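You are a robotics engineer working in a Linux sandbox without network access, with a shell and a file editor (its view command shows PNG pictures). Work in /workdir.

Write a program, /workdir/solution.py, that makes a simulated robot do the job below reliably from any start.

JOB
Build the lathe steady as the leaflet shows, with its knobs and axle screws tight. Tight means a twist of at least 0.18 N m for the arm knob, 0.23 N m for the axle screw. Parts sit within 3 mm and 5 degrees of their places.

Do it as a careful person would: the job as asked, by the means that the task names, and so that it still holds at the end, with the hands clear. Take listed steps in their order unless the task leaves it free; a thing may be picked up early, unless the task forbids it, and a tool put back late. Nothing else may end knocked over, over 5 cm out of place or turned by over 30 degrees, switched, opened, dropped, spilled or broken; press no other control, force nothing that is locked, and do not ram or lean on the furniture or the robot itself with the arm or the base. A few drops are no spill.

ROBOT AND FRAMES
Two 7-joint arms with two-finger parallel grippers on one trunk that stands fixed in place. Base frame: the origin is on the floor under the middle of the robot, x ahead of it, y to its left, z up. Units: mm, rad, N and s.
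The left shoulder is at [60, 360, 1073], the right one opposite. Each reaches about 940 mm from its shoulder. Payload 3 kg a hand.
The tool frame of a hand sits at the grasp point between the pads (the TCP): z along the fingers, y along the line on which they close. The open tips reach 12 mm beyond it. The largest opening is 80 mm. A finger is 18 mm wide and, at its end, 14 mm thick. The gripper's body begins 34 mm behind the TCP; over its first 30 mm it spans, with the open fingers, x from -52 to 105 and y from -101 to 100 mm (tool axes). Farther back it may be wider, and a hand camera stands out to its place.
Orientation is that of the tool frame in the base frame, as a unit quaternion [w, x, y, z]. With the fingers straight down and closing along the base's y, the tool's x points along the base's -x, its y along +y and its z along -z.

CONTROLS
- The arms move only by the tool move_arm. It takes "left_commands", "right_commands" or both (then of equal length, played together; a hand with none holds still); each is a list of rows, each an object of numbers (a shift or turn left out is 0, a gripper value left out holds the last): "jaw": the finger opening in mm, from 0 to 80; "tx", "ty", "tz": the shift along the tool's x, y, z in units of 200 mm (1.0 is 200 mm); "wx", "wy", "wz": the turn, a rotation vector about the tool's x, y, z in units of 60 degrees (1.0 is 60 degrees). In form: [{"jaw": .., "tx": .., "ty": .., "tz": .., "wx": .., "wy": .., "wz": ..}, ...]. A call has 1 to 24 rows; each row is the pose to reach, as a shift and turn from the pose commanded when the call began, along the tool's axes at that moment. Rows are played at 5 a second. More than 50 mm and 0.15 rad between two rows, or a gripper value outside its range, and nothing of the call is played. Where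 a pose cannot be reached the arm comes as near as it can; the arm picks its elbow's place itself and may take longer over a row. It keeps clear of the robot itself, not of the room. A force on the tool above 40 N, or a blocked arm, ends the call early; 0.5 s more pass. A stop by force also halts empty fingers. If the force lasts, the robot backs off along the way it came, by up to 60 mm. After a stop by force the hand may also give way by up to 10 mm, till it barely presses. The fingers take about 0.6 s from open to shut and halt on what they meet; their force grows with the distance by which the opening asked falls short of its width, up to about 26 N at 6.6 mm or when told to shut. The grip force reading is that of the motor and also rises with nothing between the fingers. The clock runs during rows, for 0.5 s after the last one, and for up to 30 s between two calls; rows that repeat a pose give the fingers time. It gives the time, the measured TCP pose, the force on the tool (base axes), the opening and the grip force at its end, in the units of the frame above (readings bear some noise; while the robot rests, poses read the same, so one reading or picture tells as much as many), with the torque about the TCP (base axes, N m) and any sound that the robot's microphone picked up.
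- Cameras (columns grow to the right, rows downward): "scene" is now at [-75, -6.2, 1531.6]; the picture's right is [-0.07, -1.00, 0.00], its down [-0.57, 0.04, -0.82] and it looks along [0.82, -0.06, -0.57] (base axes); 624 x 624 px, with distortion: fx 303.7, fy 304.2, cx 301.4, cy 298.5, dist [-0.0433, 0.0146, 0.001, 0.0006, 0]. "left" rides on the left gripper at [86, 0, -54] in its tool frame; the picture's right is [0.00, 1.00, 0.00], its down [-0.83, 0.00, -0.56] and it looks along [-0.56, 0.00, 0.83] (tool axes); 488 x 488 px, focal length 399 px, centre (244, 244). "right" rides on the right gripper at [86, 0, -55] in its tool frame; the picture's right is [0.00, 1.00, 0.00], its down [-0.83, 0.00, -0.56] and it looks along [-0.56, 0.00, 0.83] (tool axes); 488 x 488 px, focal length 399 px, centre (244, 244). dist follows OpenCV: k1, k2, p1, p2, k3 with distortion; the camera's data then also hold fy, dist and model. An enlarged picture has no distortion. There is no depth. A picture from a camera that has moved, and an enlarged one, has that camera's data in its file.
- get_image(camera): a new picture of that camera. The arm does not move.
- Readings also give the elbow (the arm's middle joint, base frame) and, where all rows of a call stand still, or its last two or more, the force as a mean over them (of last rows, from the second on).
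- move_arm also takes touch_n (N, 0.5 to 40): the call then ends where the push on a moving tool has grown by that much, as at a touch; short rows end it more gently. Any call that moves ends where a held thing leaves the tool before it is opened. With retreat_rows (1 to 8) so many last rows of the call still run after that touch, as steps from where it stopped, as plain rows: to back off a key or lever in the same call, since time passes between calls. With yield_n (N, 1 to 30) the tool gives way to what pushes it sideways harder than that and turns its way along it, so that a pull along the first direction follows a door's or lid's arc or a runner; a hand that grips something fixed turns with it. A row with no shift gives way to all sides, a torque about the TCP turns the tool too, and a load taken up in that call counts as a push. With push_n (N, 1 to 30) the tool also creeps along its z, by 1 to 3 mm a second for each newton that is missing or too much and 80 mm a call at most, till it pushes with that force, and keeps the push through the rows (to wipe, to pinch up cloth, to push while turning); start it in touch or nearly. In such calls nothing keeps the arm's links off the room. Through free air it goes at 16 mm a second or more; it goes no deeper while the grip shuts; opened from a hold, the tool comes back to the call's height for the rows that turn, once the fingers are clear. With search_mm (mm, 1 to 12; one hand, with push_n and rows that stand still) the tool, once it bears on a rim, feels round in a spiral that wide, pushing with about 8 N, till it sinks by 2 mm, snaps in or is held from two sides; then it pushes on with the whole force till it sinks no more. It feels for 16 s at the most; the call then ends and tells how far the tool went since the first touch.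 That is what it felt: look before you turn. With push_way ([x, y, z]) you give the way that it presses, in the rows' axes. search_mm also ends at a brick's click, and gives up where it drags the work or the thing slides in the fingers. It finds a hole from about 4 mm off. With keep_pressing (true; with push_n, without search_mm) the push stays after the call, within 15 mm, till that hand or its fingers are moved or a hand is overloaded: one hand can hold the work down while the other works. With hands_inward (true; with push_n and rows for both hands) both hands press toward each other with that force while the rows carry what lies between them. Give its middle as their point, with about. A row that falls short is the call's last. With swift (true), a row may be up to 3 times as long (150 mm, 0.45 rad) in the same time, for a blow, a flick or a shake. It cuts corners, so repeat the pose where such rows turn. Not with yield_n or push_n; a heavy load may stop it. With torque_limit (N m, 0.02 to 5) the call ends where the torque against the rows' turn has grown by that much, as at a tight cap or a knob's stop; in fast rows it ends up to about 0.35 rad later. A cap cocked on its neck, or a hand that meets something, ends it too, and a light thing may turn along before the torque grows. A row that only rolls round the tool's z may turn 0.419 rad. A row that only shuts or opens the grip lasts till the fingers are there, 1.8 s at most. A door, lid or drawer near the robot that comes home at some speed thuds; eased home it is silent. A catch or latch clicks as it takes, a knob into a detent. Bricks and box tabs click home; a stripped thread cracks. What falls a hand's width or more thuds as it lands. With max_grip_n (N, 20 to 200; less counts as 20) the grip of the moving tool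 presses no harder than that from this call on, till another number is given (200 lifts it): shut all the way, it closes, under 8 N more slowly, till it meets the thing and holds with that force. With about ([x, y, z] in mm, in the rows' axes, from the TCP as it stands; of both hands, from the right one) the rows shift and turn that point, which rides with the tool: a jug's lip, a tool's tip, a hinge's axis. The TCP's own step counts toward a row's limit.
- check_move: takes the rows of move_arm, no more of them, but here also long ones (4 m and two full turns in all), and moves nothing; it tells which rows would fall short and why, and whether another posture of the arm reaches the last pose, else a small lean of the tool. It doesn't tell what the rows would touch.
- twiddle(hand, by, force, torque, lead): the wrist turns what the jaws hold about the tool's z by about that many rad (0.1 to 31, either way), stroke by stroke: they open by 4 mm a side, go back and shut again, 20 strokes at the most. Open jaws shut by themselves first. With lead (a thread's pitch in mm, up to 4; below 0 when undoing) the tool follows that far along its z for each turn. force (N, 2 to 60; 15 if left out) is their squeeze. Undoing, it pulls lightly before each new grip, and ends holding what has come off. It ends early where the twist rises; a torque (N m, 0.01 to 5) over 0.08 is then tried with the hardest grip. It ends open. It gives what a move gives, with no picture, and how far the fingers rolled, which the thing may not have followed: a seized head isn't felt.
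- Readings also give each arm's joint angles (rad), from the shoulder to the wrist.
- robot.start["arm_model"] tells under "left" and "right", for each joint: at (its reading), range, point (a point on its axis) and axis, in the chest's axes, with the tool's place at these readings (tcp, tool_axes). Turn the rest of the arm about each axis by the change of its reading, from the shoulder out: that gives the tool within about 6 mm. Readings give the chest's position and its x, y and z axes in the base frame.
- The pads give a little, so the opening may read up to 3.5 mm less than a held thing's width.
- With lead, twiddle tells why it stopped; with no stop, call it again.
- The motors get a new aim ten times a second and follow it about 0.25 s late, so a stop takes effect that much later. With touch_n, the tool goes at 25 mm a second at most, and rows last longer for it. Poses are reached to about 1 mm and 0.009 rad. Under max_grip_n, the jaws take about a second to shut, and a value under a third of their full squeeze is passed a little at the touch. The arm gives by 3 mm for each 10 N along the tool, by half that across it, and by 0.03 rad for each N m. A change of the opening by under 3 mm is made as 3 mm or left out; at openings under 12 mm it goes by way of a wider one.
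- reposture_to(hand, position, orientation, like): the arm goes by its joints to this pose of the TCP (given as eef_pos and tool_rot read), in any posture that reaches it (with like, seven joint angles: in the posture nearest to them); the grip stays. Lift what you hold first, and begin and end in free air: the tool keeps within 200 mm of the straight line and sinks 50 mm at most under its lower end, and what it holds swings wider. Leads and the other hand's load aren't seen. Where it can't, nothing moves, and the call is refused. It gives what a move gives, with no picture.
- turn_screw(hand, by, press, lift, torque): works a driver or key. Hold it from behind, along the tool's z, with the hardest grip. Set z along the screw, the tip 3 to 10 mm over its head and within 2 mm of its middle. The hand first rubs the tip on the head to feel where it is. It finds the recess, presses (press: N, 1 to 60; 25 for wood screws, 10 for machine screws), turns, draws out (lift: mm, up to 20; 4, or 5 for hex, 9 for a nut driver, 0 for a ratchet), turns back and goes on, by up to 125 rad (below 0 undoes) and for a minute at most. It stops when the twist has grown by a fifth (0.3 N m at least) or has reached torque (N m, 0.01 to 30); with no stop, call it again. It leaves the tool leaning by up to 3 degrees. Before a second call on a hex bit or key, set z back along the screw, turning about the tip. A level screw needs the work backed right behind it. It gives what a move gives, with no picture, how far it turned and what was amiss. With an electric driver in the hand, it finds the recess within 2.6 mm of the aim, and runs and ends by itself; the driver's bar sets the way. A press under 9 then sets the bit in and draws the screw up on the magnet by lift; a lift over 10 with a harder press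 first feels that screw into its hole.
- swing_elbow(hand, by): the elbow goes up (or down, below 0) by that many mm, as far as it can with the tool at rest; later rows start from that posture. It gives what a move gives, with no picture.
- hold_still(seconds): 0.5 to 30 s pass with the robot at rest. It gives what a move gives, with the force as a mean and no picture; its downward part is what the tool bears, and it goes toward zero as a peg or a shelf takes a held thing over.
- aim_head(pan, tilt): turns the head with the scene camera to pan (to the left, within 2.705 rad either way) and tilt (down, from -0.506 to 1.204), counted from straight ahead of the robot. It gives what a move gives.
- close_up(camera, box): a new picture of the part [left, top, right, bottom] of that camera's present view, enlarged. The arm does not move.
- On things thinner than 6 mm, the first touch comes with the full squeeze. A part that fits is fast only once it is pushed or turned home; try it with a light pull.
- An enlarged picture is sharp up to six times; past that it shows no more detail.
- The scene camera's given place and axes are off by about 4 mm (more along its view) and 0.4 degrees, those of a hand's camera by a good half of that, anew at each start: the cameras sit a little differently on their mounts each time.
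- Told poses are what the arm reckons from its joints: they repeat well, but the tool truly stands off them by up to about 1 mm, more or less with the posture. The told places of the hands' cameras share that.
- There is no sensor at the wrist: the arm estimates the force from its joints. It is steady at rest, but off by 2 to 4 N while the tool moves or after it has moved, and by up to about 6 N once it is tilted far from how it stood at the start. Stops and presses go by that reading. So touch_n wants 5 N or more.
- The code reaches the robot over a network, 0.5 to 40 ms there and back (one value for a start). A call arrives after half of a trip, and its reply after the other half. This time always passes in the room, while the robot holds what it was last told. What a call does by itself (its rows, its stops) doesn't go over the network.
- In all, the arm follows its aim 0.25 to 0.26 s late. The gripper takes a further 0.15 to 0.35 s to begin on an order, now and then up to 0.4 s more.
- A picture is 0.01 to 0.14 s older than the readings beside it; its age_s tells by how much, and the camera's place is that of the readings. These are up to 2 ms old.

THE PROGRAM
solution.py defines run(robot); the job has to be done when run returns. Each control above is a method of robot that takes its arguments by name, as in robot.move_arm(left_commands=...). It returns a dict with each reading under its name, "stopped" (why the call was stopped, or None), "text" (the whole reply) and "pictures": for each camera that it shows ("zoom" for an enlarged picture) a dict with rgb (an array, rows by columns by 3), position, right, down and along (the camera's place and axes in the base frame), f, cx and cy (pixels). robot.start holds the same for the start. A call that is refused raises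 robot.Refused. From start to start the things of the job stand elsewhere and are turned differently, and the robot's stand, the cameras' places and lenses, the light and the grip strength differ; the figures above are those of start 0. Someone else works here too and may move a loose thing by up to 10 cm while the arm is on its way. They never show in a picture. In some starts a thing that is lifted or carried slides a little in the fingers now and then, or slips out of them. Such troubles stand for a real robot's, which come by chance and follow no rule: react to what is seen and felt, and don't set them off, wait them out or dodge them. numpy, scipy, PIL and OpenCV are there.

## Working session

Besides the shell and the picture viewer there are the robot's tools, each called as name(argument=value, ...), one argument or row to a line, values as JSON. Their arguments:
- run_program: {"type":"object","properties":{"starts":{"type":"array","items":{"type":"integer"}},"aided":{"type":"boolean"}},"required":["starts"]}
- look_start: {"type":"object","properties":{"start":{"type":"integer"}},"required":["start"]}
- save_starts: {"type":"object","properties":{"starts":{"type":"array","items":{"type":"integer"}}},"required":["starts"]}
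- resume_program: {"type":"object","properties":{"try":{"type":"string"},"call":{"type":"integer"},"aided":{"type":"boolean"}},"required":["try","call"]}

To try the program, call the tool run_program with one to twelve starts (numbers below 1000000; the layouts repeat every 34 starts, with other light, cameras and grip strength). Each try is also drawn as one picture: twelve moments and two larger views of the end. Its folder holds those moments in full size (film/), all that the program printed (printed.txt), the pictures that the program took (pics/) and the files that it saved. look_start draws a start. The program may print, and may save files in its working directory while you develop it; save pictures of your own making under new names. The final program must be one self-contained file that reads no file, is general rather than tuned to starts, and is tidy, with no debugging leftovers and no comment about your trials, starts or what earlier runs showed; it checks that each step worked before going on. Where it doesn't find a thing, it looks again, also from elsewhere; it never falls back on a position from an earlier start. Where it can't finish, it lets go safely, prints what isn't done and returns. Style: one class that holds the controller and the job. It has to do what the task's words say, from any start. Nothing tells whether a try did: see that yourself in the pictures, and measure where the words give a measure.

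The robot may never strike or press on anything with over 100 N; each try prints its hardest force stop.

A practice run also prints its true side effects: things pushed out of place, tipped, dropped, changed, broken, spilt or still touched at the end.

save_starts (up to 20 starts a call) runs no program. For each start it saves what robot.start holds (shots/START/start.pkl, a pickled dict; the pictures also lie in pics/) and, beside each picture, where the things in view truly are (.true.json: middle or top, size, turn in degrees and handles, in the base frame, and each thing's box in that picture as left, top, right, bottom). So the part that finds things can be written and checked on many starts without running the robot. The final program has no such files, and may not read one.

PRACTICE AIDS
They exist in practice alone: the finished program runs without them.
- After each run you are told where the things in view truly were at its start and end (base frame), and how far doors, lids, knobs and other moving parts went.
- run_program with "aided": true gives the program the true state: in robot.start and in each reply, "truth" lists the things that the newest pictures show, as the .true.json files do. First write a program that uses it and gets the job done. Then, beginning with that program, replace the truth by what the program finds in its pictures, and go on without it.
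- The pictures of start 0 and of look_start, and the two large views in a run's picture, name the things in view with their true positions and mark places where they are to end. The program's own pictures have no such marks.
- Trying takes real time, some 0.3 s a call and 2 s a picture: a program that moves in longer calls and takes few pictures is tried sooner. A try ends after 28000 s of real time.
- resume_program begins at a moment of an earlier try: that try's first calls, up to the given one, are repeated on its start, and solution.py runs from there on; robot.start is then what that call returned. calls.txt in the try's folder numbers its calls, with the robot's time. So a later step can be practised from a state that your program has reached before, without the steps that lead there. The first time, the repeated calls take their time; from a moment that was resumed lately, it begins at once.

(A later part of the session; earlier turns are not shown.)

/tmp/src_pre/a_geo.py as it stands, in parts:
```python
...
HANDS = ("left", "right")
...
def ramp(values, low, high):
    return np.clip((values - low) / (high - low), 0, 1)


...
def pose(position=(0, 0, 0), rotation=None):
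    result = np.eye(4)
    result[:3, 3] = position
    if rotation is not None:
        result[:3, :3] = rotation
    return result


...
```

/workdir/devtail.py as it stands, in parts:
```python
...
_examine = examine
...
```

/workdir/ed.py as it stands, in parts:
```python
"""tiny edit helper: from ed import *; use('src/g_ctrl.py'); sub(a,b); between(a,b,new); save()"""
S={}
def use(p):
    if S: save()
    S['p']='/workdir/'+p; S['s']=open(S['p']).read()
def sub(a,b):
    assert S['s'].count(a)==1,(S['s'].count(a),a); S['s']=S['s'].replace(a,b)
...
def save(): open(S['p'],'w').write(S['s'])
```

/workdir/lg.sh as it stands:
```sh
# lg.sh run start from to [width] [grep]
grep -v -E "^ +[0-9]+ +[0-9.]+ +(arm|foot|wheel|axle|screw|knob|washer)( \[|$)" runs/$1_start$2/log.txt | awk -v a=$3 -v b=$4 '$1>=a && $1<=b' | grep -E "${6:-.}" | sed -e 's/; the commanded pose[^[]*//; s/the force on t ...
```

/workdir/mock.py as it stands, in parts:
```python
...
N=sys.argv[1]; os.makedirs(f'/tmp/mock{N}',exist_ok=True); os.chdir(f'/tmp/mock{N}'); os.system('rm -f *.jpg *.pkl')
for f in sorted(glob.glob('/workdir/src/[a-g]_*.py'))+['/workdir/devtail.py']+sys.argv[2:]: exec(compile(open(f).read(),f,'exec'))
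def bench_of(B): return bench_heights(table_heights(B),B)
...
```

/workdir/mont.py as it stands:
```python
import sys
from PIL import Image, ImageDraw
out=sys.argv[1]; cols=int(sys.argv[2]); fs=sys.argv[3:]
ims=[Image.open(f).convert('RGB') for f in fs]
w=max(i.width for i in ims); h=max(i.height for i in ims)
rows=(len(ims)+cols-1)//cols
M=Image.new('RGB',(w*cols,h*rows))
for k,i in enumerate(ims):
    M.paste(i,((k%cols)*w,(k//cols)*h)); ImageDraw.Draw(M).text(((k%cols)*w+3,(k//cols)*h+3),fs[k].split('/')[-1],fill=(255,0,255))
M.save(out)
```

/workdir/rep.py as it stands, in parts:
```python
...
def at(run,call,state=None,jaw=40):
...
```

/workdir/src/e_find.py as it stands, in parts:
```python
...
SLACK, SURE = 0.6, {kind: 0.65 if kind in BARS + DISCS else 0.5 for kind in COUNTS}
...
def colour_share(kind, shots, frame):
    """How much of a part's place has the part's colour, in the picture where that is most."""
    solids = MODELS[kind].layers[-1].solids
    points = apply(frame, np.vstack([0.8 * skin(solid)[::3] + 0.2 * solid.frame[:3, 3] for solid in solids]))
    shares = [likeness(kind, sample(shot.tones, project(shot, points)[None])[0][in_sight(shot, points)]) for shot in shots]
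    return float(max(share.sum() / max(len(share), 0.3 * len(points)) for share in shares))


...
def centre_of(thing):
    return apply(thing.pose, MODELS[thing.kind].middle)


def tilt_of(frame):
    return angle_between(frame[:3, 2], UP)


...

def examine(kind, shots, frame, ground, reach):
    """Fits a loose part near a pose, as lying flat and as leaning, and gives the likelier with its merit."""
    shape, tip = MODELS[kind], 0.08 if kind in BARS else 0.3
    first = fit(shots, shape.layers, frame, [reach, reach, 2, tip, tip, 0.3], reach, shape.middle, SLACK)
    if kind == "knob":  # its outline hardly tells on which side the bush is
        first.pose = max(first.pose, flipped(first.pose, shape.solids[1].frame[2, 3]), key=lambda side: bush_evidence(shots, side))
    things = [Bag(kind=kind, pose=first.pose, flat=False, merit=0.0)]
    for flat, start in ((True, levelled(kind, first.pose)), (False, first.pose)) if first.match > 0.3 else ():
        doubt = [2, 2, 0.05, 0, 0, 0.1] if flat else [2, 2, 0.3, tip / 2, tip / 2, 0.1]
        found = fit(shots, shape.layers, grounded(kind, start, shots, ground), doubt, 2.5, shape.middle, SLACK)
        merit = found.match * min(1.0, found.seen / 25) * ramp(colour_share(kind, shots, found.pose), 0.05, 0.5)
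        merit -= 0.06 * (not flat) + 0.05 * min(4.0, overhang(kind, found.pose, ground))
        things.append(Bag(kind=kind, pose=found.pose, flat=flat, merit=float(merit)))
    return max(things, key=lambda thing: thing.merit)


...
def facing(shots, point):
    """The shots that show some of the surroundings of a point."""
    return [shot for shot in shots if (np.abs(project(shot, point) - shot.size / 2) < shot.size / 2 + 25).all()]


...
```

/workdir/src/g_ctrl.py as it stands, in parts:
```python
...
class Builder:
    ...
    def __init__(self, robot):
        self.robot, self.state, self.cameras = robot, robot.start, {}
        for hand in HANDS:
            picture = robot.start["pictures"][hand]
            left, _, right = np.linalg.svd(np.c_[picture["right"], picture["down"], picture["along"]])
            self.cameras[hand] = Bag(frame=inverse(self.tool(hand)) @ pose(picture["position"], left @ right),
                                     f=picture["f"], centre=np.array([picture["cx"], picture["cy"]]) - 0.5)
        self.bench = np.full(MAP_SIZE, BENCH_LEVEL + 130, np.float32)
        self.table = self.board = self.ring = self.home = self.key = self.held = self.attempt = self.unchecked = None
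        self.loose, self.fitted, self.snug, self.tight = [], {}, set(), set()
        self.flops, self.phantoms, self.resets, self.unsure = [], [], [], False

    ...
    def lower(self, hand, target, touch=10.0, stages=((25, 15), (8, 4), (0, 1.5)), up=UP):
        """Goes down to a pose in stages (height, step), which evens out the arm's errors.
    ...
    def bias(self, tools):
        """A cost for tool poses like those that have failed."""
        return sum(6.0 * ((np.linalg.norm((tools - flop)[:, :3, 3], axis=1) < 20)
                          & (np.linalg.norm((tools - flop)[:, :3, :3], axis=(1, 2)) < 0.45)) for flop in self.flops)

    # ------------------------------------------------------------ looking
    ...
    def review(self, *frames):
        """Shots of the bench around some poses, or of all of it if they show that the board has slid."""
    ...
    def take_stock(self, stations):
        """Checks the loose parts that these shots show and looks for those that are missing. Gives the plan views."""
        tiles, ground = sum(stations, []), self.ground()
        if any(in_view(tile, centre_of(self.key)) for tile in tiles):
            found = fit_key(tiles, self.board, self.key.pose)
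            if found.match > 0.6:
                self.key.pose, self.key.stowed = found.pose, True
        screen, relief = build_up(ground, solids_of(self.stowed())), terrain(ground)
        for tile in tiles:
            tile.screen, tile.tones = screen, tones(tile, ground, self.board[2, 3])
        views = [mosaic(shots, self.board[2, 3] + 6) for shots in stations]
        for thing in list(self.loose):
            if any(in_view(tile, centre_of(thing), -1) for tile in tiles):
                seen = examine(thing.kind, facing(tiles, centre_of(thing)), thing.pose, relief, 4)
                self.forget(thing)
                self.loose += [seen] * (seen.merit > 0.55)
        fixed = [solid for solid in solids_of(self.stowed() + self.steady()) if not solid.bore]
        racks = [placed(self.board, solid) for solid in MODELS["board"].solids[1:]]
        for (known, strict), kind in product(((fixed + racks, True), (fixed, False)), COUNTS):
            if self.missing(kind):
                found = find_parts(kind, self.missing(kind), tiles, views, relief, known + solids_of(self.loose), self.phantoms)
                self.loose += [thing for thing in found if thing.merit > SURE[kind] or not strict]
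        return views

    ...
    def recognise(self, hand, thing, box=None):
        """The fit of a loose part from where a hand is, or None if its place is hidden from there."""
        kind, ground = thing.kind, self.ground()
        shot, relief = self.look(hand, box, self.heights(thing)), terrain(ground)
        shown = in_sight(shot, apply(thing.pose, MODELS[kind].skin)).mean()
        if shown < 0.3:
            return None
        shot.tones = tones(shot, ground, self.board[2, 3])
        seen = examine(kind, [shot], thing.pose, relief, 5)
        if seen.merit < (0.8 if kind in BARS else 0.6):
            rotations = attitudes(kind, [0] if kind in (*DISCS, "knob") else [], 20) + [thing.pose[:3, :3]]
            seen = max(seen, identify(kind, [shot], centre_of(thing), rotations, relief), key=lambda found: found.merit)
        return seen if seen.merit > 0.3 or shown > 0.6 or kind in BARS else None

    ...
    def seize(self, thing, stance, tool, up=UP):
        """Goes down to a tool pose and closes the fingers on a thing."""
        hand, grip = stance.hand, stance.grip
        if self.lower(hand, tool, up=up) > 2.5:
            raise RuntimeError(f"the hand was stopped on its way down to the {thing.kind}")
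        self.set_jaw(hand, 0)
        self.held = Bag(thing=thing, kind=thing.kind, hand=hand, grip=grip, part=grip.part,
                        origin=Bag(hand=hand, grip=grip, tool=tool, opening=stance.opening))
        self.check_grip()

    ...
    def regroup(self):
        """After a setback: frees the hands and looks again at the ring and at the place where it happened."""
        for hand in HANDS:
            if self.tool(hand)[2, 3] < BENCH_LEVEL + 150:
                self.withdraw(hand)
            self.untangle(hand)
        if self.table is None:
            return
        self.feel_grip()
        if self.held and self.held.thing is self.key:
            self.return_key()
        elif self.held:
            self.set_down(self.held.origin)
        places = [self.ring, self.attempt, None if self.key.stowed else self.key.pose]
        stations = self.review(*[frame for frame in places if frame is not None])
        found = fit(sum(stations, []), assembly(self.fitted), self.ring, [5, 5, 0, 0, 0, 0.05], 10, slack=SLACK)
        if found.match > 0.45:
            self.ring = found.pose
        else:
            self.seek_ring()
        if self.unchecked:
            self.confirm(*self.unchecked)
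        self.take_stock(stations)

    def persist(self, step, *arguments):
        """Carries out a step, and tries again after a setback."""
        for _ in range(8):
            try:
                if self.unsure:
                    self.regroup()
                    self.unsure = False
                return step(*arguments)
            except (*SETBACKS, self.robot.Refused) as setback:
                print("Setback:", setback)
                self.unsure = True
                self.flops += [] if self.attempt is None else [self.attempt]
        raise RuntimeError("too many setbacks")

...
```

```bash
cd /workdir && ./lg.sh 034 49 112 152 220 | grep -v TRUE | head -24; python3 mont.py pics/m.png 3 runs/034_start69/f0736_pick.jpg runs/034_start69/f0760_pick.jpg runs/034_start69/f0872_pick.jpg runs/034_start69/f0386_pick.jpg $(ls runs/034_start49/f01[12]*pick.jpg | tail -n 1) $(ls runs/034_start49/f01[45]*pick.jpg | head -n 1); sed -n 200,290p src/f_plan.py
```

```text
 114 200.6 * {'touch_n': 8.0} [660.5 68.5 802.7] yaw26 lean0>174 F [0.9, 0.5, -1.4] Tz 0.03 w 27.7 row 7: TOUCH
 114 200.6 lower left off [ 0.55 -0.56 14.9 ] rot 0.2 F [0.9, 0.5, -1.4] str 584
 115 218.3 * {'push_n': 15, 'search_mm': 3} [659.7 76.8 787.6] yaw24 lean0>-77 F [2.7, 0.4, 5.5] Tz -0.06 w 27.6 None ['the left tool went since the first touch: [-0.8, 8.1, -0.3]']
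 116 219.0 <insert True 
 119 223.1 fit sight_ring d [-4.47 6.31 -0.01] r [-1.8] match 0.89/494 of 21 89 61 87 36
 119 223.1 fit seat_in d [-0.12 -0.06 -0. ] r [-0. -0. -0.] match 0.98/252
 119 223.1 fit see_seated d [ 0.05 0.02 -0.01] r [-0.] match 0.97/326 of 
 119 223.1 >add arm
 119 223.1 <plan PLAN idx 1 cost 5.0 | arm [754.8 275. 748.9] tilt0.0>-105 yaw-90.0 m0.93 | pick left [754.8 275. 765.6] yaw-90 lean0>74 g(0, 0)[ 0. 0. 16.7] open44 | put left [765.3 26.3 783.6] yaw54 lean0>-25 g(0, 0)[ 
 121 228.2 seen arm [755. 274.9 748.9] tilt0.0>94 yaw-90.0 m0.99 d [ 0.25 -0.07 0.01]
 124 233.4 * {'touch_n': 10.0} [755.6 275. 772.8] yaw-90 lean0>-15 F [-0.5, -0.1, 0.0] Tz 0.02 w 43.7 row 6: TOUCH
 124 233.4 lower left off [0.57 0.05 7.16] rot 1.0 F [-0.5, -0.1, 0.0] str 620
 124 233.4 !! pick RuntimeError('the hand was stopped on its way down to the arm') 
 124 233.4 >regroup
 148 257.9 fit fit_board d [ 0.15 -0.72 -0. ] r [-0. 0. -0.] match 0.87/1152
 148 257.9 fit regroup d [ 0.23 -0.26 0. ] r [-0. 0. 0.2] match 0.82/3359
 148 257.9 fit_key [ 864. -338.7 753. ] tilt2.2>-118 yaw90.5 match 0.90/128
 148 257.9 stock: ring [715.2 -45. 748.9] tilt0.0>132 yaw-65.1 key [ 864. -338.7 753. ] tilt2.2>-118 yaw90.5 missing {}
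 148 257.9 key
 148 257.9 >add arm
 148 257.9 <plan PLAN idx 1 cost 4.9 | arm [793.1 209. 748.9] tilt0.0>148 yaw-88.9 m0.96 | pick left [793.1 209. 765.6] yaw-88 lean0>-31 g(0, 0)[ 0. 0. 16.7] open44 | put left [765.3 26.2 783.6] yaw54 lean0>-47 g(0, 0)[ 
 152 272.6 seen arm [793.5 209.5 748.9] tilt0.0>95 yaw-88.9 m0.99 d [0.42 0.51 0. ]
    left = np.flatnonzero((headroom(room[0], tools, fingers(width, width + 5, 99)) > 0.7)
                          & (headroom(room[7], tools, HAND_CORNERS) > 3))
    for margin, extra, price in CLEARANCES:
        wide = min(80.0, width + extra)
        clear = headroom(room[margin], tools[left], fingers(width, wide)) > 0.7
        cost[left[clear]], opening[left[clear]], left = price, wide, left[~clear]
    clear = np.isfinite(cost)
    spare = headroom(room[7], tools[clear], HAND)
    cost[clear] += np.where(spare > 3, 1.5 * ramp(-spare, -12, -3), np.inf)
    return cost, opening


def stances(hand, frames, choices, room, rise=None, bias=None):
    """For each grip that has room at one of a part's twin poses, the best way: cost, tool pose and opening.

    rise lifts the part (by default by the grip's own rise); bias adds a cost for tool poses.
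    """
    if not choices:
        return {}
    tools = frames[None] @ np.array([grip.tool for grip in choices])[:, None]
    tools[..., 2, 3] += np.array([[grip.rise] for grip in choices]) if rise is None else rise
    which, _ = usable = np.nonzero((np.abs(tools[..., 2, 1]) < 0.36) & (tools[..., 2, 2] < -0.3))
    tools, widths = tools[usable], np.array([grip.width for grip in choices])[which]
    cost = (strain(hand, tools) * 3 + 0.2 * np.abs(posture(hand, tools)[2] + 0.4) + 8 * np.abs(tools[:, 2, 1])
            + 3 * (1 + tools[:, 2, 2]) + (bias(tools) if bias else 0))
    openings = np.zeros(len(tools))
    for width in np.unique(widths):
        group = np.isfinite(cost) & (widths == width)
        price, openings[group] = tightness(room, tools[group], float(width))
        cost[group] += price
    best = {}
    for index in np.argsort(cost)[:np.isfinite(cost).sum()]:
        grip = choices[which[index]]
        best.setdefault(id(grip), Bag(hand=hand, grip=grip, tool=tools[index], opening=openings[index], cost=cost[index]))
    return best


def pairings(picks, puts):
    """Plans made of a pick and a put with the same grip."""
    return [Bag(pick=pick, put=puts[key], cost=pick.cost + pick.grip.cost + puts[key].cost)
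            for key, pick in picks.items() if key in puts]


def cheapest(plans):
    return min(plans, key=lambda plan: plan.cost, default=None)


def varied(picks, each=4):
    """The best few picks of each family of grips."""
    families = {}
    for key, pick in sorted(picks.items(), key=lambda item: item[1].cost + item[1].grip.cost):
        families.setdefault(pick.grip.family, []).append((key, pick))
    return {key: pick for members in families.values() for key, pick in members[:each] + members[each::5][:each]}


def resting_places(kind, tilt, board, heights, rank):
    """Poses in which a part can lie on level, free ground, in the order given by rank(middles)."""
    grid = [(x, y, 0) for x in (-178, -141, *range(-120, 101, 30)) for y in range(-480, 481, 25)]
    spots, wide, narrow, found = apply(board, grid), widen(heights, 7), -widen(-heights, 3), []
    for rotation in attitudes(kind, [tilt], 30):
        points = (MODELS[kind].skin - MODELS[kind].middle) @ rotation.T
        tops = height_at(wide, spots[:, None] + points).max(1)
        floors = height_at(narrow, spots[:, None] + points[points[:, 2] < points[:, 2].min() + 3]).min(1)
        for spot, top in zip(spots[tops - floors < 1], tops[tops - floors < 1]):
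            if abs(top - board[2, 3]) < BOARD_TOP + 1:
                found.append(centred(kind, np.r_[spot[:2], top - points[:, 2].min()], rotation))
    ranks = rank(np.array([apply(frame, MODELS[kind].middle) for frame in found]).reshape(-1, 3))
    return [found[index] for index in np.argsort(ranks)[:np.isfinite(ranks).sum()]]


def plan_setting_down(kind, picks, rests, room, bias, sequel):
    """The best way to take a part to one of the rests. sequel(rest) is the cost of going on from there."""
    plans = []
    for rest in rests[:900]:
        frames = twins(kind, rest)
        plan = cheapest(plan for hand, own in picks.items() for plan in pairings(
            own, stances(hand, frames, [pick.grip for pick in own.values()], room, HOLDS[kind].drop, bias)))
        if plan:
            plan.cost += sequel(rest)
            plans += [plan] if np.isfinite(plan.cost) else []
        if len(plans) >= (16 if kind in PINS + BARS else 8):
            break
    return cheapest(plans)


def pushes(hand, thing, way, length, room, own, bias):
    """Ways to push a thing with shut fingers, `length` mm along a level direction. `own` is the thing's height map."""
    points, tips = apply(thing.pose, MODELS[thing.kind].skin), fingers(0, 0)
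    aim = points[points[:, 2] > points[:, 2].max() - 2].mean(0) * [1, 1, 0]
    leans = [(0, 0), *product(deg([20, 40]), bearing(aim - SHOULDERS[hand]) + deg([0, 60, -60, 120, -120]))]
    for yaw, (lean, toward) in product(bearing(way) + deg([0, 90, 180, 270]), leans):
```

View /workdir/pics/m.png

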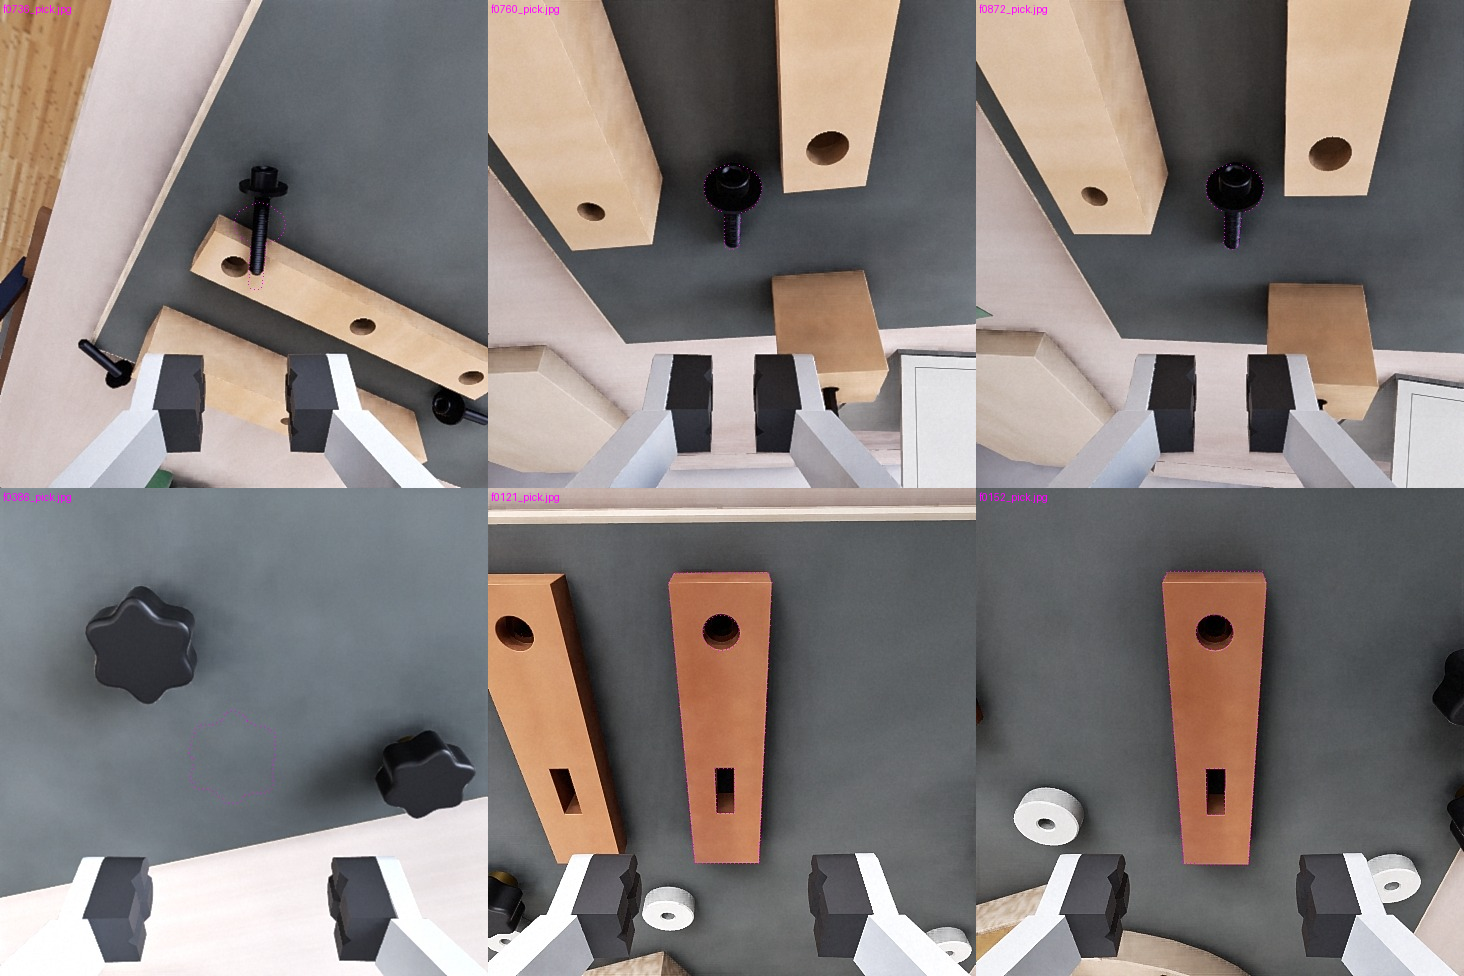

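```bash
cd /workdir && cat > /tmp/e.py <<'EOF'
from ed import *
use('src/e_find.py')
sub('''def examine(kind, shots, frame, ground, reach):
    """Fits a loose part near a pose, as lying flat and as leaning, and gives the likelier with its merit."""
''','''def examine(kind, shots, frame, ground, reach, known=False):
    """Fits a loose part near a pose, as lying flat and as leaning, and gives the likelier with its merit.

    A part that is known to be there passes on a clear outline alone, since the hand's shadow can spoil its colour.
    """
''')
sub('''        merit = found.match * min(1.0, found.seen / 25) * ramp(colour_share(kind, shots, found.pose), 0.05, 0.5)
''','''        colour = max(ramp(colour_share(kind, shots, found.pose), 0.05, 0.5), 0.85 * (known and found.match > 0.75))
        merit = found.match * min(1.0, found.seen / 25) * colour
''')
save()
use('src/g_ctrl.py')
sub('''        seen = examine(kind, [shot], thing.pose, relief, 5)
''','''        seen = examine(kind, [shot], thing.pose, relief, 5, thing.merit >= SURE[kind])
''')
sub('''                seen = examine(thing.kind, facing(tiles, centre_of(thing)), thing.pose, relief, 4)
''','''                seen = examine(thing.kind, facing(tiles, centre_of(thing)), thing.pose, relief, 4, thing.merit > 0.75)
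''')
sub('''        """A cost for tool poses like those that have failed."""
        return sum(6.0 * ((np.linalg.norm((tools - flop)[:, :3, 3], axis=1) < 20)
                          & (np.linalg.norm((tools - flop)[:, :3, :3], axis=(1, 2)) < 0.45)) for flop in self.flops)
''','''        """A cost for tool poses like one that has failed. Those like two are ruled out."""
        count = sum((np.linalg.norm((tools - flop)[:, :3, 3], axis=1) < 20)
                    & (np.linalg.norm((tools - flop)[:, :3, :3], axis=(1, 2)) < 0.45) for flop in self.flops)
        return np.where(count > 1, np.inf, 6.0 * count)
''')
sub('''        for _ in range(8):
            try:
                if self.unsure:
                    self.regroup()
                    self.unsure = False
                return step(*arguments)''','''        for _ in range(14):
            try:
                if self.unsure:
                    self.regroup()
                self.unsure, self.attempt = False, None
                return step(*arguments)''')
sub('''                self.flops += [] if self.attempt is None else [self.attempt]
''','''                self.flops = [] if self.attempt is None else [*self.flops, self.attempt]
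''')
sub('''        places = [self.ring, self.attempt, None if self.key.stowed else self.key.pose]
        stations = self.review(*[frame for frame in places if frame is not None])
''','''        stations = self.review(*[frame for frame in (self.ring, self.attempt, self.taken) if frame is not None])
''')
sub('''        self.table = self.board = self.ring = self.home = self.key = self.held = self.attempt = self.unchecked = None
''','''        self.table = self.board = self.ring = self.home = self.key = None
        self.held = self.attempt = self.taken = self.unchecked = None
''')
sub('''        hand, grip = stance.hand, stance.grip
        if self.lower(hand, tool, up=up) > 2.5:''','''        hand, grip, self.taken = stance.hand, stance.grip, tool
        if self.lower(hand, tool, up=up) > 2.5:''')
save()
use('devtail.py')
sub('''def examine(kind, shots, frame, ground, reach):
    r = _examine(kind, shots, frame, ground, reach)''','''def examine(kind, shots, frame, ground, reach, known=False):
    r = _examine(kind, shots, frame, ground, reach, known)''')
save()
EOF
PYTHONPATH=. python3 /tmp/e.py; grep -n "merit" src/g_ctrl.py | cut -c1-170; grep -n "flops" src/*.py plansim.py | cut -c1-150
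cat > /tmp/k.py <<'EOF'
exec(open('/workdir/rep.py').read())
run='034_start50'
for c in (177,207,235,326):
    b=at(run,c,state=174,jaw=42); t=[t for t in b.loose if t.kind=='washer' and t.pose[0,3]<600][0]
    r=b.recognise('right',t); print(c,centre_of(r),np.degrees(tilt_of(r.pose)),r.merit)
b=at('034_start69',386,jaw=44)
for t in b.loose:
    if t.kind=='knob':
        for h in HANDS:
            r=b.recognise(h,t); print(centre_of(t),r and r.merit)
EOF
python3 /tmp/k.py
```

```text
269:                seen = examine(thing.kind, facing(tiles, centre_of(thing)), thing.pose, relief, 4, thing.merit > 0.75)
271:                self.loose += [seen] * (seen.merit > 0.55)
277:                self.loose += [thing for thing in found if thing.merit > SURE[kind] or not strict]
289:        if seen and seen.merit > SURE[thing.kind] - 0.1:
290:            thing.pose, thing.merit = seen.pose, max(seen.merit, SURE[thing.kind])
300:            for thing in [thing for thing in self.loose if thing.kind == kind and thing.merit < SURE[kind]]:
374:        seen = examine(kind, [shot], thing.pose, relief, 5, thing.merit >= SURE[kind])
375:        if seen.merit < (0.8 if kind in BARS else 0.6):
377:            seen = max(seen, identify(kind, [shot], centre_of(thing), rotations, relief), key=lambda found: found.merit)
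378:        return seen if seen.merit > 0.3 or shown > 0.6 or kind in BARS else None
383:        if seen and seen.merit < (0.3 if thing.kind == "screw" else 0.4):
src/g_ctrl.py:33:        self.flops, self.phantoms, self.resets, self.unsure = [], [], [], False
src/g_ctrl.py:160:                    & (np.linalg.norm((tools - flop)[:, :3, :3], axis=(1, 2)) < 0.45) for flop in self.flops)
src/g_ctrl.py:501:            self.flops.append(push.tool)
src/g_ctrl.py:1048:                self.flops = [] if self.attempt is None else [*self.flops, self.attempt]
plansim.py:6:        s.held=s.attempt=s.unchecked=None; s.fitted={}; s.snug=set(); s.tight=set(); s.flops=[]; s.resets=[]; s.notes=[]; s.unsure=False
plansim.py:15:        s.notes.append('PUSH-'+thing.kind); s.flops.append(push.tool); way=(push.end-push.tool)[:3,3]
177 [592.51 290.09 749.08] 24.96376566782934 0.7843413436412812
207 [593.84 290.78 750.81] 28.62903459307925 0.7043665283918381
235 [592.04 290.53 749.07] 24.596633438412 0.7827224785089493
326 [593.38 290.94 750.52] 28.62057543127937 0.7268383198976516
[870.66 274.6  760.11] 0.8786132335662842
[870.66 274.6  760.11] 0.5741350674629211
[845.88 215.52 760.11] 0.0
[845.88 215.52 760.11] 0.0
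```

```bash
cd /workdir && ls && cat mk.sh && wc -l src/*.py
```

```text
all_truth.txt
an1.py
an2.py
base0.py
cal.py
cam.py
cams0.pkl
collect.py
dat.py
dat2.py
dbg.py
det.py
dev.py
devtail.py
ed.py
exp.py
fails.py
gen
gen.py
gen2.py
gen3.py
kin.py
last.sh
lg.sh
lib0.py
log.txt
meas.py
meas2.py
meas3.py
meas4.py
meas5.py
mk.sh
mock.py
mocks.sh
mont.py
ov.py
par.sh
pics
plansim.py
plansims.sh
rep.py
runs
shots
slides.py
solution.py
src
src_bak10
src_bak11
src_bak12
src_bak13
src_bak14
src_bak8
start0
stats.py
t1.py
t2.py
t3.py
t4.py
t5.py
t6.py
tails
xb.py
cat src/[a-g]_*.py devtail.py $1 > solution.py
   177 src/a_geo.py
    77 src/b_models.py
   252 src/c_fit.py
   129 src/d_space.py
   326 src/e_find.py
   381 src/f_plan.py
  1105 src/g_ctrl.py
  2447 total
```

```bash
cd /workdir && cat mocks.sh plansims.sh lg.sh && cat devtail.py
```

```text
export OMP_NUM_THREADS=1
echo "$@" | tr ' ' '\n' | xargs -P2 -I{} sh -c 'timeout 500 python3 mock.py {} > /tmp/o{}.txt 2>&1'
for n in "$@"; do echo "== $n relays $(grep -c 'idx None' /tmp/mock$n/log.txt)"; grep -E "MOCK (COL|UNR)|!!|END|Trace|Error" /tmp/mock$n/log.txt | cut -c1-200 | awk "!s[\$1]++" | head -${MAXL:-6}; tail -3 /tmp/o$n.txt | grep -v -E "Setback|built|Not done|Giving"; done
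export OMP_NUM_THREADS=1
for n in "$@"; do echo gen/$n.pkl; done | xargs -P2 -n3 python3 plansim.py 2>&1
# lg.sh run start from to [width] [grep]
grep -v -E "^ +[0-9]+ +[0-9.]+ +(arm|foot|wheel|axle|screw|knob|washer)( \[|$)" runs/$1_start$2/log.txt | awk -v a=$3 -v b=$4 '$1>=a && $1<=b' | grep -E "${6:-.}" | sed -e 's/; the commanded pose[^[]*//; s/the force on the tool changed by as much as was asked/TOUCH/; s/stopped in row/row/; s/ (left hand)//; s/ (right hand)//; s/move_arm //; s/  */ /g' | cut -c1-${5:-230}


# ======== development logging (not part of the final program)
import sys, time, traceback, pickle
LOG = open('log.txt', 'w')
np.set_printoptions(precision=2, suppress=True, linewidth=220)
DEV = Bag(depth=0, calls=0, b=None, truth={}, pics=0, t0=time.time())
def log(*a):
    t = DEV.b.state['t'] if DEV.b else 0
    print('%4d %6.1f %s' % (DEV.calls, t, ' ' * DEV.depth) + ' '.join(str(x) for x in a), file=LOG, flush=True)
def desc(F):
    return '%s tilt%.1f>%d yaw%.1f' % (F[:3, 3].round(1), np.degrees(tilt_of(F)), np.degrees(bearing(F[:3, 2])), np.degrees(bearing(F[:3, 0])))
def tdesc(F):
    yaw, lean = attitude(F)
    return '%s yaw%d lean%d>%d' % (F[:3, 3].round(1), np.degrees(yaw), np.degrees(np.linalg.norm(lean)), np.degrees(bearing(lean)))
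def short(x):
    if isinstance(x, np.ndarray) and x.shape == (4, 4): return tdesc(x) if x[2, 2] < -0.2 else desc(x)
    if isinstance(x, Bag):
        if hasattr(x, 'push'): return ('TOP ' if x.push.on_top else '') + 'PLAN PUSH cost %.1f | %s | %s %s -> %s' % (x.push.cost, short(x.thing), x.push.hand, tdesc(x.push.tool), x.push.end[:3, 3].round())
        if hasattr(x, 'pick'): return 'PLAN idx %s cost %.1f | %s | pick %s | put %s' % (getattr(x, 'index', '?'), x.cost, short(getattr(x, 'thing', '')), short(x.pick), short(x.put))
        if hasattr(x, 'grip') and hasattr(x, 'tool'): return '%s %s g%s%s open%d' % (x.hand, tdesc(x.tool), x.grip.family, x.grip.tool[:3, 3].round(1), x.opening)
        if hasattr(x, 'pose'): return '%s %s m%.2f' % (getattr(x, 'kind', ''), desc(x.pose), getattr(x, 'merit', 0))
        return ''
    if isinstance(x, float): return '%.2f' % x
    if isinstance(x, (list, tuple)): return ''
    return str(x) if isinstance(x, (str, int, bool, np.floating, np.bool_)) else ''
def traced(name, args=True, result=True):
    inner = getattr(Builder, name)
    def outer(self, *a, **k):
        DEV.b = self
        if args: log('>' + name, *[short(x) for x in a[:args if args is not True else None]])
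        DEV.depth += 1; t = time.process_time()
        try: r = inner(self, *a, **k)
        except Exception as e:
            if not getattr(e, 'told', 0): log('!!', name, repr(e), '' if type(e) is RuntimeError else traceback.format_exc()); e.told = 1
            raise
        finally: DEV.depth -= 1
        if result and r is not None: log('<' + name, short(r), '(%.0fs)' % (time.process_time() - t) if time.process_time() - t > 3 else '')
        return r
    setattr(Builder, name, outer)
for n in 'ease_knob centre_arm get_bearings slide_ring add regroup start_screw free_key tighten_knob tighten_screw take_key return_key wind_up seek_ring calibrate inspect'.split(): traced(n)
for n in 'pick set_down mount push'.split(): traced(n, 1 if n == 'mount' else 0)
traced('straighten'); traced('confirm', 0); traced('plan', 0); traced('plan_clearing', 0); traced('insert', 0)
_call = Builder.call
def call(self, control, **k):
    DEV.b = self
    try: r = _call(self, control, **k)
    except self.robot.Refused as e: log('REFUSED', control, e); raise
    DEV.calls += 1
    if r.get('truth'):
        DEV.truth = r['truth']
    hand = k.get('hand') or ('left' if 'left_commands' in k else 'right')
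    if r['stopped'] or control in ('twiddle', 'turn_screw', 'swing_elbow', 'reposture_to') or 'search_mm' in k or 'push_n' in k:
        extra = [l for l in r['text'].split('\n') if not l.startswith(('stopped', 'stops so', 't:', 'left_', 'right_', 'chest', 'head')) and 'joints allow' not in l and 'truth' not in l]
        log('*', control, {a: b for a, b in k.items() if 'commands' not in a and a != 'hand'}, tdesc(self.tool(hand)), 'F', r.get(hand + '_wrist_force'), 'Tz', r.get(hand + '_ft_torque', [0] * 3)[2], 'w', self.jaw(hand), str(r['stopped'])[:110], extra or '')
    return r
Builder.call = call
_lower = Builder.lower
def lower(self, hand, target, *a, **k):
    r = _lower(self, hand, target, *a, **k); e = inverse(target) @ self.tool(hand)
    log('lower', hand, 'off', (self.tool(hand) - target)[:3, 3], 'rot %.1f' % np.degrees(np.linalg.norm(turn_vector(e[:3, :3]))), 'F', self.state[hand + '_wrist_force'], 'str %d' % posture(hand, target)[0]); return r
Builder.lower = lower
_jaw = Builder.set_jaw
def set_jaw(self, hand, opening):
    _jaw(self, hand, opening)
    if opening == 0: log('shut', self.jaw(hand))
Builder.set_jaw = set_jaw
NAMES = {'steady foot': 'foot', 'slotted arm': 'arm', 'clamp washer': 'washer', 'brass axle': 'axle', 'steady wheel': 'wheel', 'arm knob': 'knob', 'axle screw': 'screw', 'steady ring': 'ring'}
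def overlay(shots, layers, F, tag, focus=None):
    s = shots[0]; im = np.ascontiguousarray(s.image.astype(np.uint8))
    for u in project(s, apply(F, outline(s, layers, F, 4, focus)[0])): im[int(u[1] + .5), int(u[0] + .5)] = (255, 0, 255)
    cv2.imwrite('f%04d_%s.jpg' % (DEV.calls, tag), im[..., ::-1], [cv2.IMWRITE_JPEG_QUALITY, 92])
_fit = fit
def fit(shots, layers, frame, *a, **k):
    r = _fit(shots, layers, frame, *a, **k); who = sys._getframe(1).f_code.co_name
    if who == '<genexpr>': who = sys._getframe(2).f_code.co_name
    if who == 'best_of': who = sys._getframe(3).f_code.co_name
    if who == 'see_arm': DEV.arm.append(r)
    who = who.replace('sight_ring', 'see_ring')
    if who in ('see_ring', 'see_held', 'seat_in', 'see_seated', 'regroup', 'fit_board', 'return_key'):
        if who in ('see_ring', 'see_seated', 'see_held'): DEV.fits.append((r, frame, shots, layers)); return r
        log('fit', who, 'd', (r.pose - frame)[:3, 3], 'r', np.degrees(turn_vector(r.pose[:3, :3] @ frame[:3, :3].T)).round(1), 'match %.2f/%d' % (r.match, r.seen))
        if len(shots) == 1 and who != 'seat_in': overlay(shots, layers, r.pose, who)
    return r
DEV.fits = []
def summed(name):
    inner = getattr(Builder, name)
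    def outer(self, *a):
        res = None
        try: res = inner(self, *a); return res
        finally:
            if DEV.fits:
                F = DEV.fits[0][1]; r, _, shots, layers = max(DEV.fits, key=lambda f: f[0].match + 9 * (f[0].pose is getattr(res, 'pose', None) or self.held is not None and f[0].pose is self.held.part))
                log('fit', name, 'd', (r.pose - F)[:3, 3], 'r', np.degrees(turn_vector(r.pose[:3, :3] @ F[:3, :3].T)).round(1)[0 if name == 'see_held' else 2:], 'match %.2f/%d' % (r.match, r.seen), 'of', ' '.join('%d' % (100 * f[0].match) for f in DEV.fits) if len(DEV.fits) > 1 else '')
                overlay(shots, layers, r.pose, name); DEV.fits = []
    setattr(Builder, name, outer)
summed('sight_ring'); summed('see_seated'); summed('see_held')
def true_seats(b):
    T = DEV.truth.get('things', []) if isinstance(DEV.truth, dict) else DEV.truth
    ring = [t for t in T if isinstance(t, dict) and t.get('name') == 'steady ring']
    if not ring: return
    c = np.array(ring[0]['centre'][:2]) + 12.5 * b.ring[:2, 0]; R = level_pose([*c, b.ring[2, 3]], bearing(b.ring[:3, 0]))
    near = [(NAMES[t['name']], apply(inverse(R), t['centre'])) for t in T if t.get('name') in NAMES and t is not ring[0]]
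    log('TRUE ring d', c - b.ring[:2, 3], *['%s r%.1f a%.1f z%.0f;' % (k, np.hypot(*p[:2]), np.degrees(bearing(p)), p[2]) for k, p in near if np.hypot(*p[:2]) < 140 and k in ('arm', 'axle', 'knob', 'screw')])
_arm = Builder.see_arm
def see_arm(self, shot, index):
    r = _arm(self, shot, index); e = inverse(seat_of('arm', index, {})) @ self.fitted['arm', index]
    log('arm%d' % index, r, 'at', e[:2, 3], 'yaw %.1f' % np.degrees(bearing(e[:3, 0])), 'hole', apply(e, [HOLE, 0, 0])[:2] - [HOLE, 0], ' '.join('%.2f/%d' % (f.match, f.seen) for f in DEV.arm)); DEV.arm = []; true_seats(self)
    return r
Builder.see_arm = see_arm; DEV.arm = []
_examine = examine
def examine(kind, shots, frame, ground, reach, known=False):
    r = _examine(kind, shots, frame, ground, reach, known)
    if sys._getframe(1).f_code.co_name == 'recognise':
        log('seen', short(r), 'd', centre_of(r) - apply(frame, MODELS[kind].middle)); overlay(shots, MODELS[kind].layers, r.pose, 'pick')
    return r
_stock = Builder.take_stock
def take_stock(self, stations):
    r = _stock(self, stations); log('stock: ring', desc(self.ring), 'key', desc(self.key.pose), 'missing', {k: self.missing(k) for k in COUNTS if self.missing(k)})
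    for k in COUNTS: log('   ', k, *['%s t%d m%.2f;' % (centre_of(t).round().astype(int), np.degrees(tilt_of(t.pose)), t.merit) for t in self.loose if t.kind == k])
    return r
Builder.take_stock = take_stock
_persist = Builder.persist
def persist(self, step, *a):
    r = _persist(self, step, *a)
    state = {k: v for k, v in vars(self).items() if k not in ('robot', 'state', 'bench', 'table')}
    state['bench'] = self.bench.astype(np.float16) if not hasattr(DEV, 'saved') or DEV.saved is not self.bench else None; DEV.saved = self.bench
    pickle.dump(state, open('state%04d.pkl' % DEV.calls, 'wb'))
    return r
Builder.persist = persist
_run = run
def run(robot):
    try: _run(robot)
    except Exception: log(traceback.format_exc()); raise
    finally:
        log('END undone', DEV.b.undone(), 'real %.0f' % (time.time() - DEV.t0), 'cpu %.0f' % time.process_time())
_fit_key = fit_key
def fit_key(shots, board, frame):
    r = _fit_key(shots, board, frame); log('fit_key', desc(r.pose), 'match %.2f/%d' % (r.match, r.seen))
    if len(shots) == 1: overlay(shots, MODELS['key'].layers, r.pose, 'fit_key')
    return r
```

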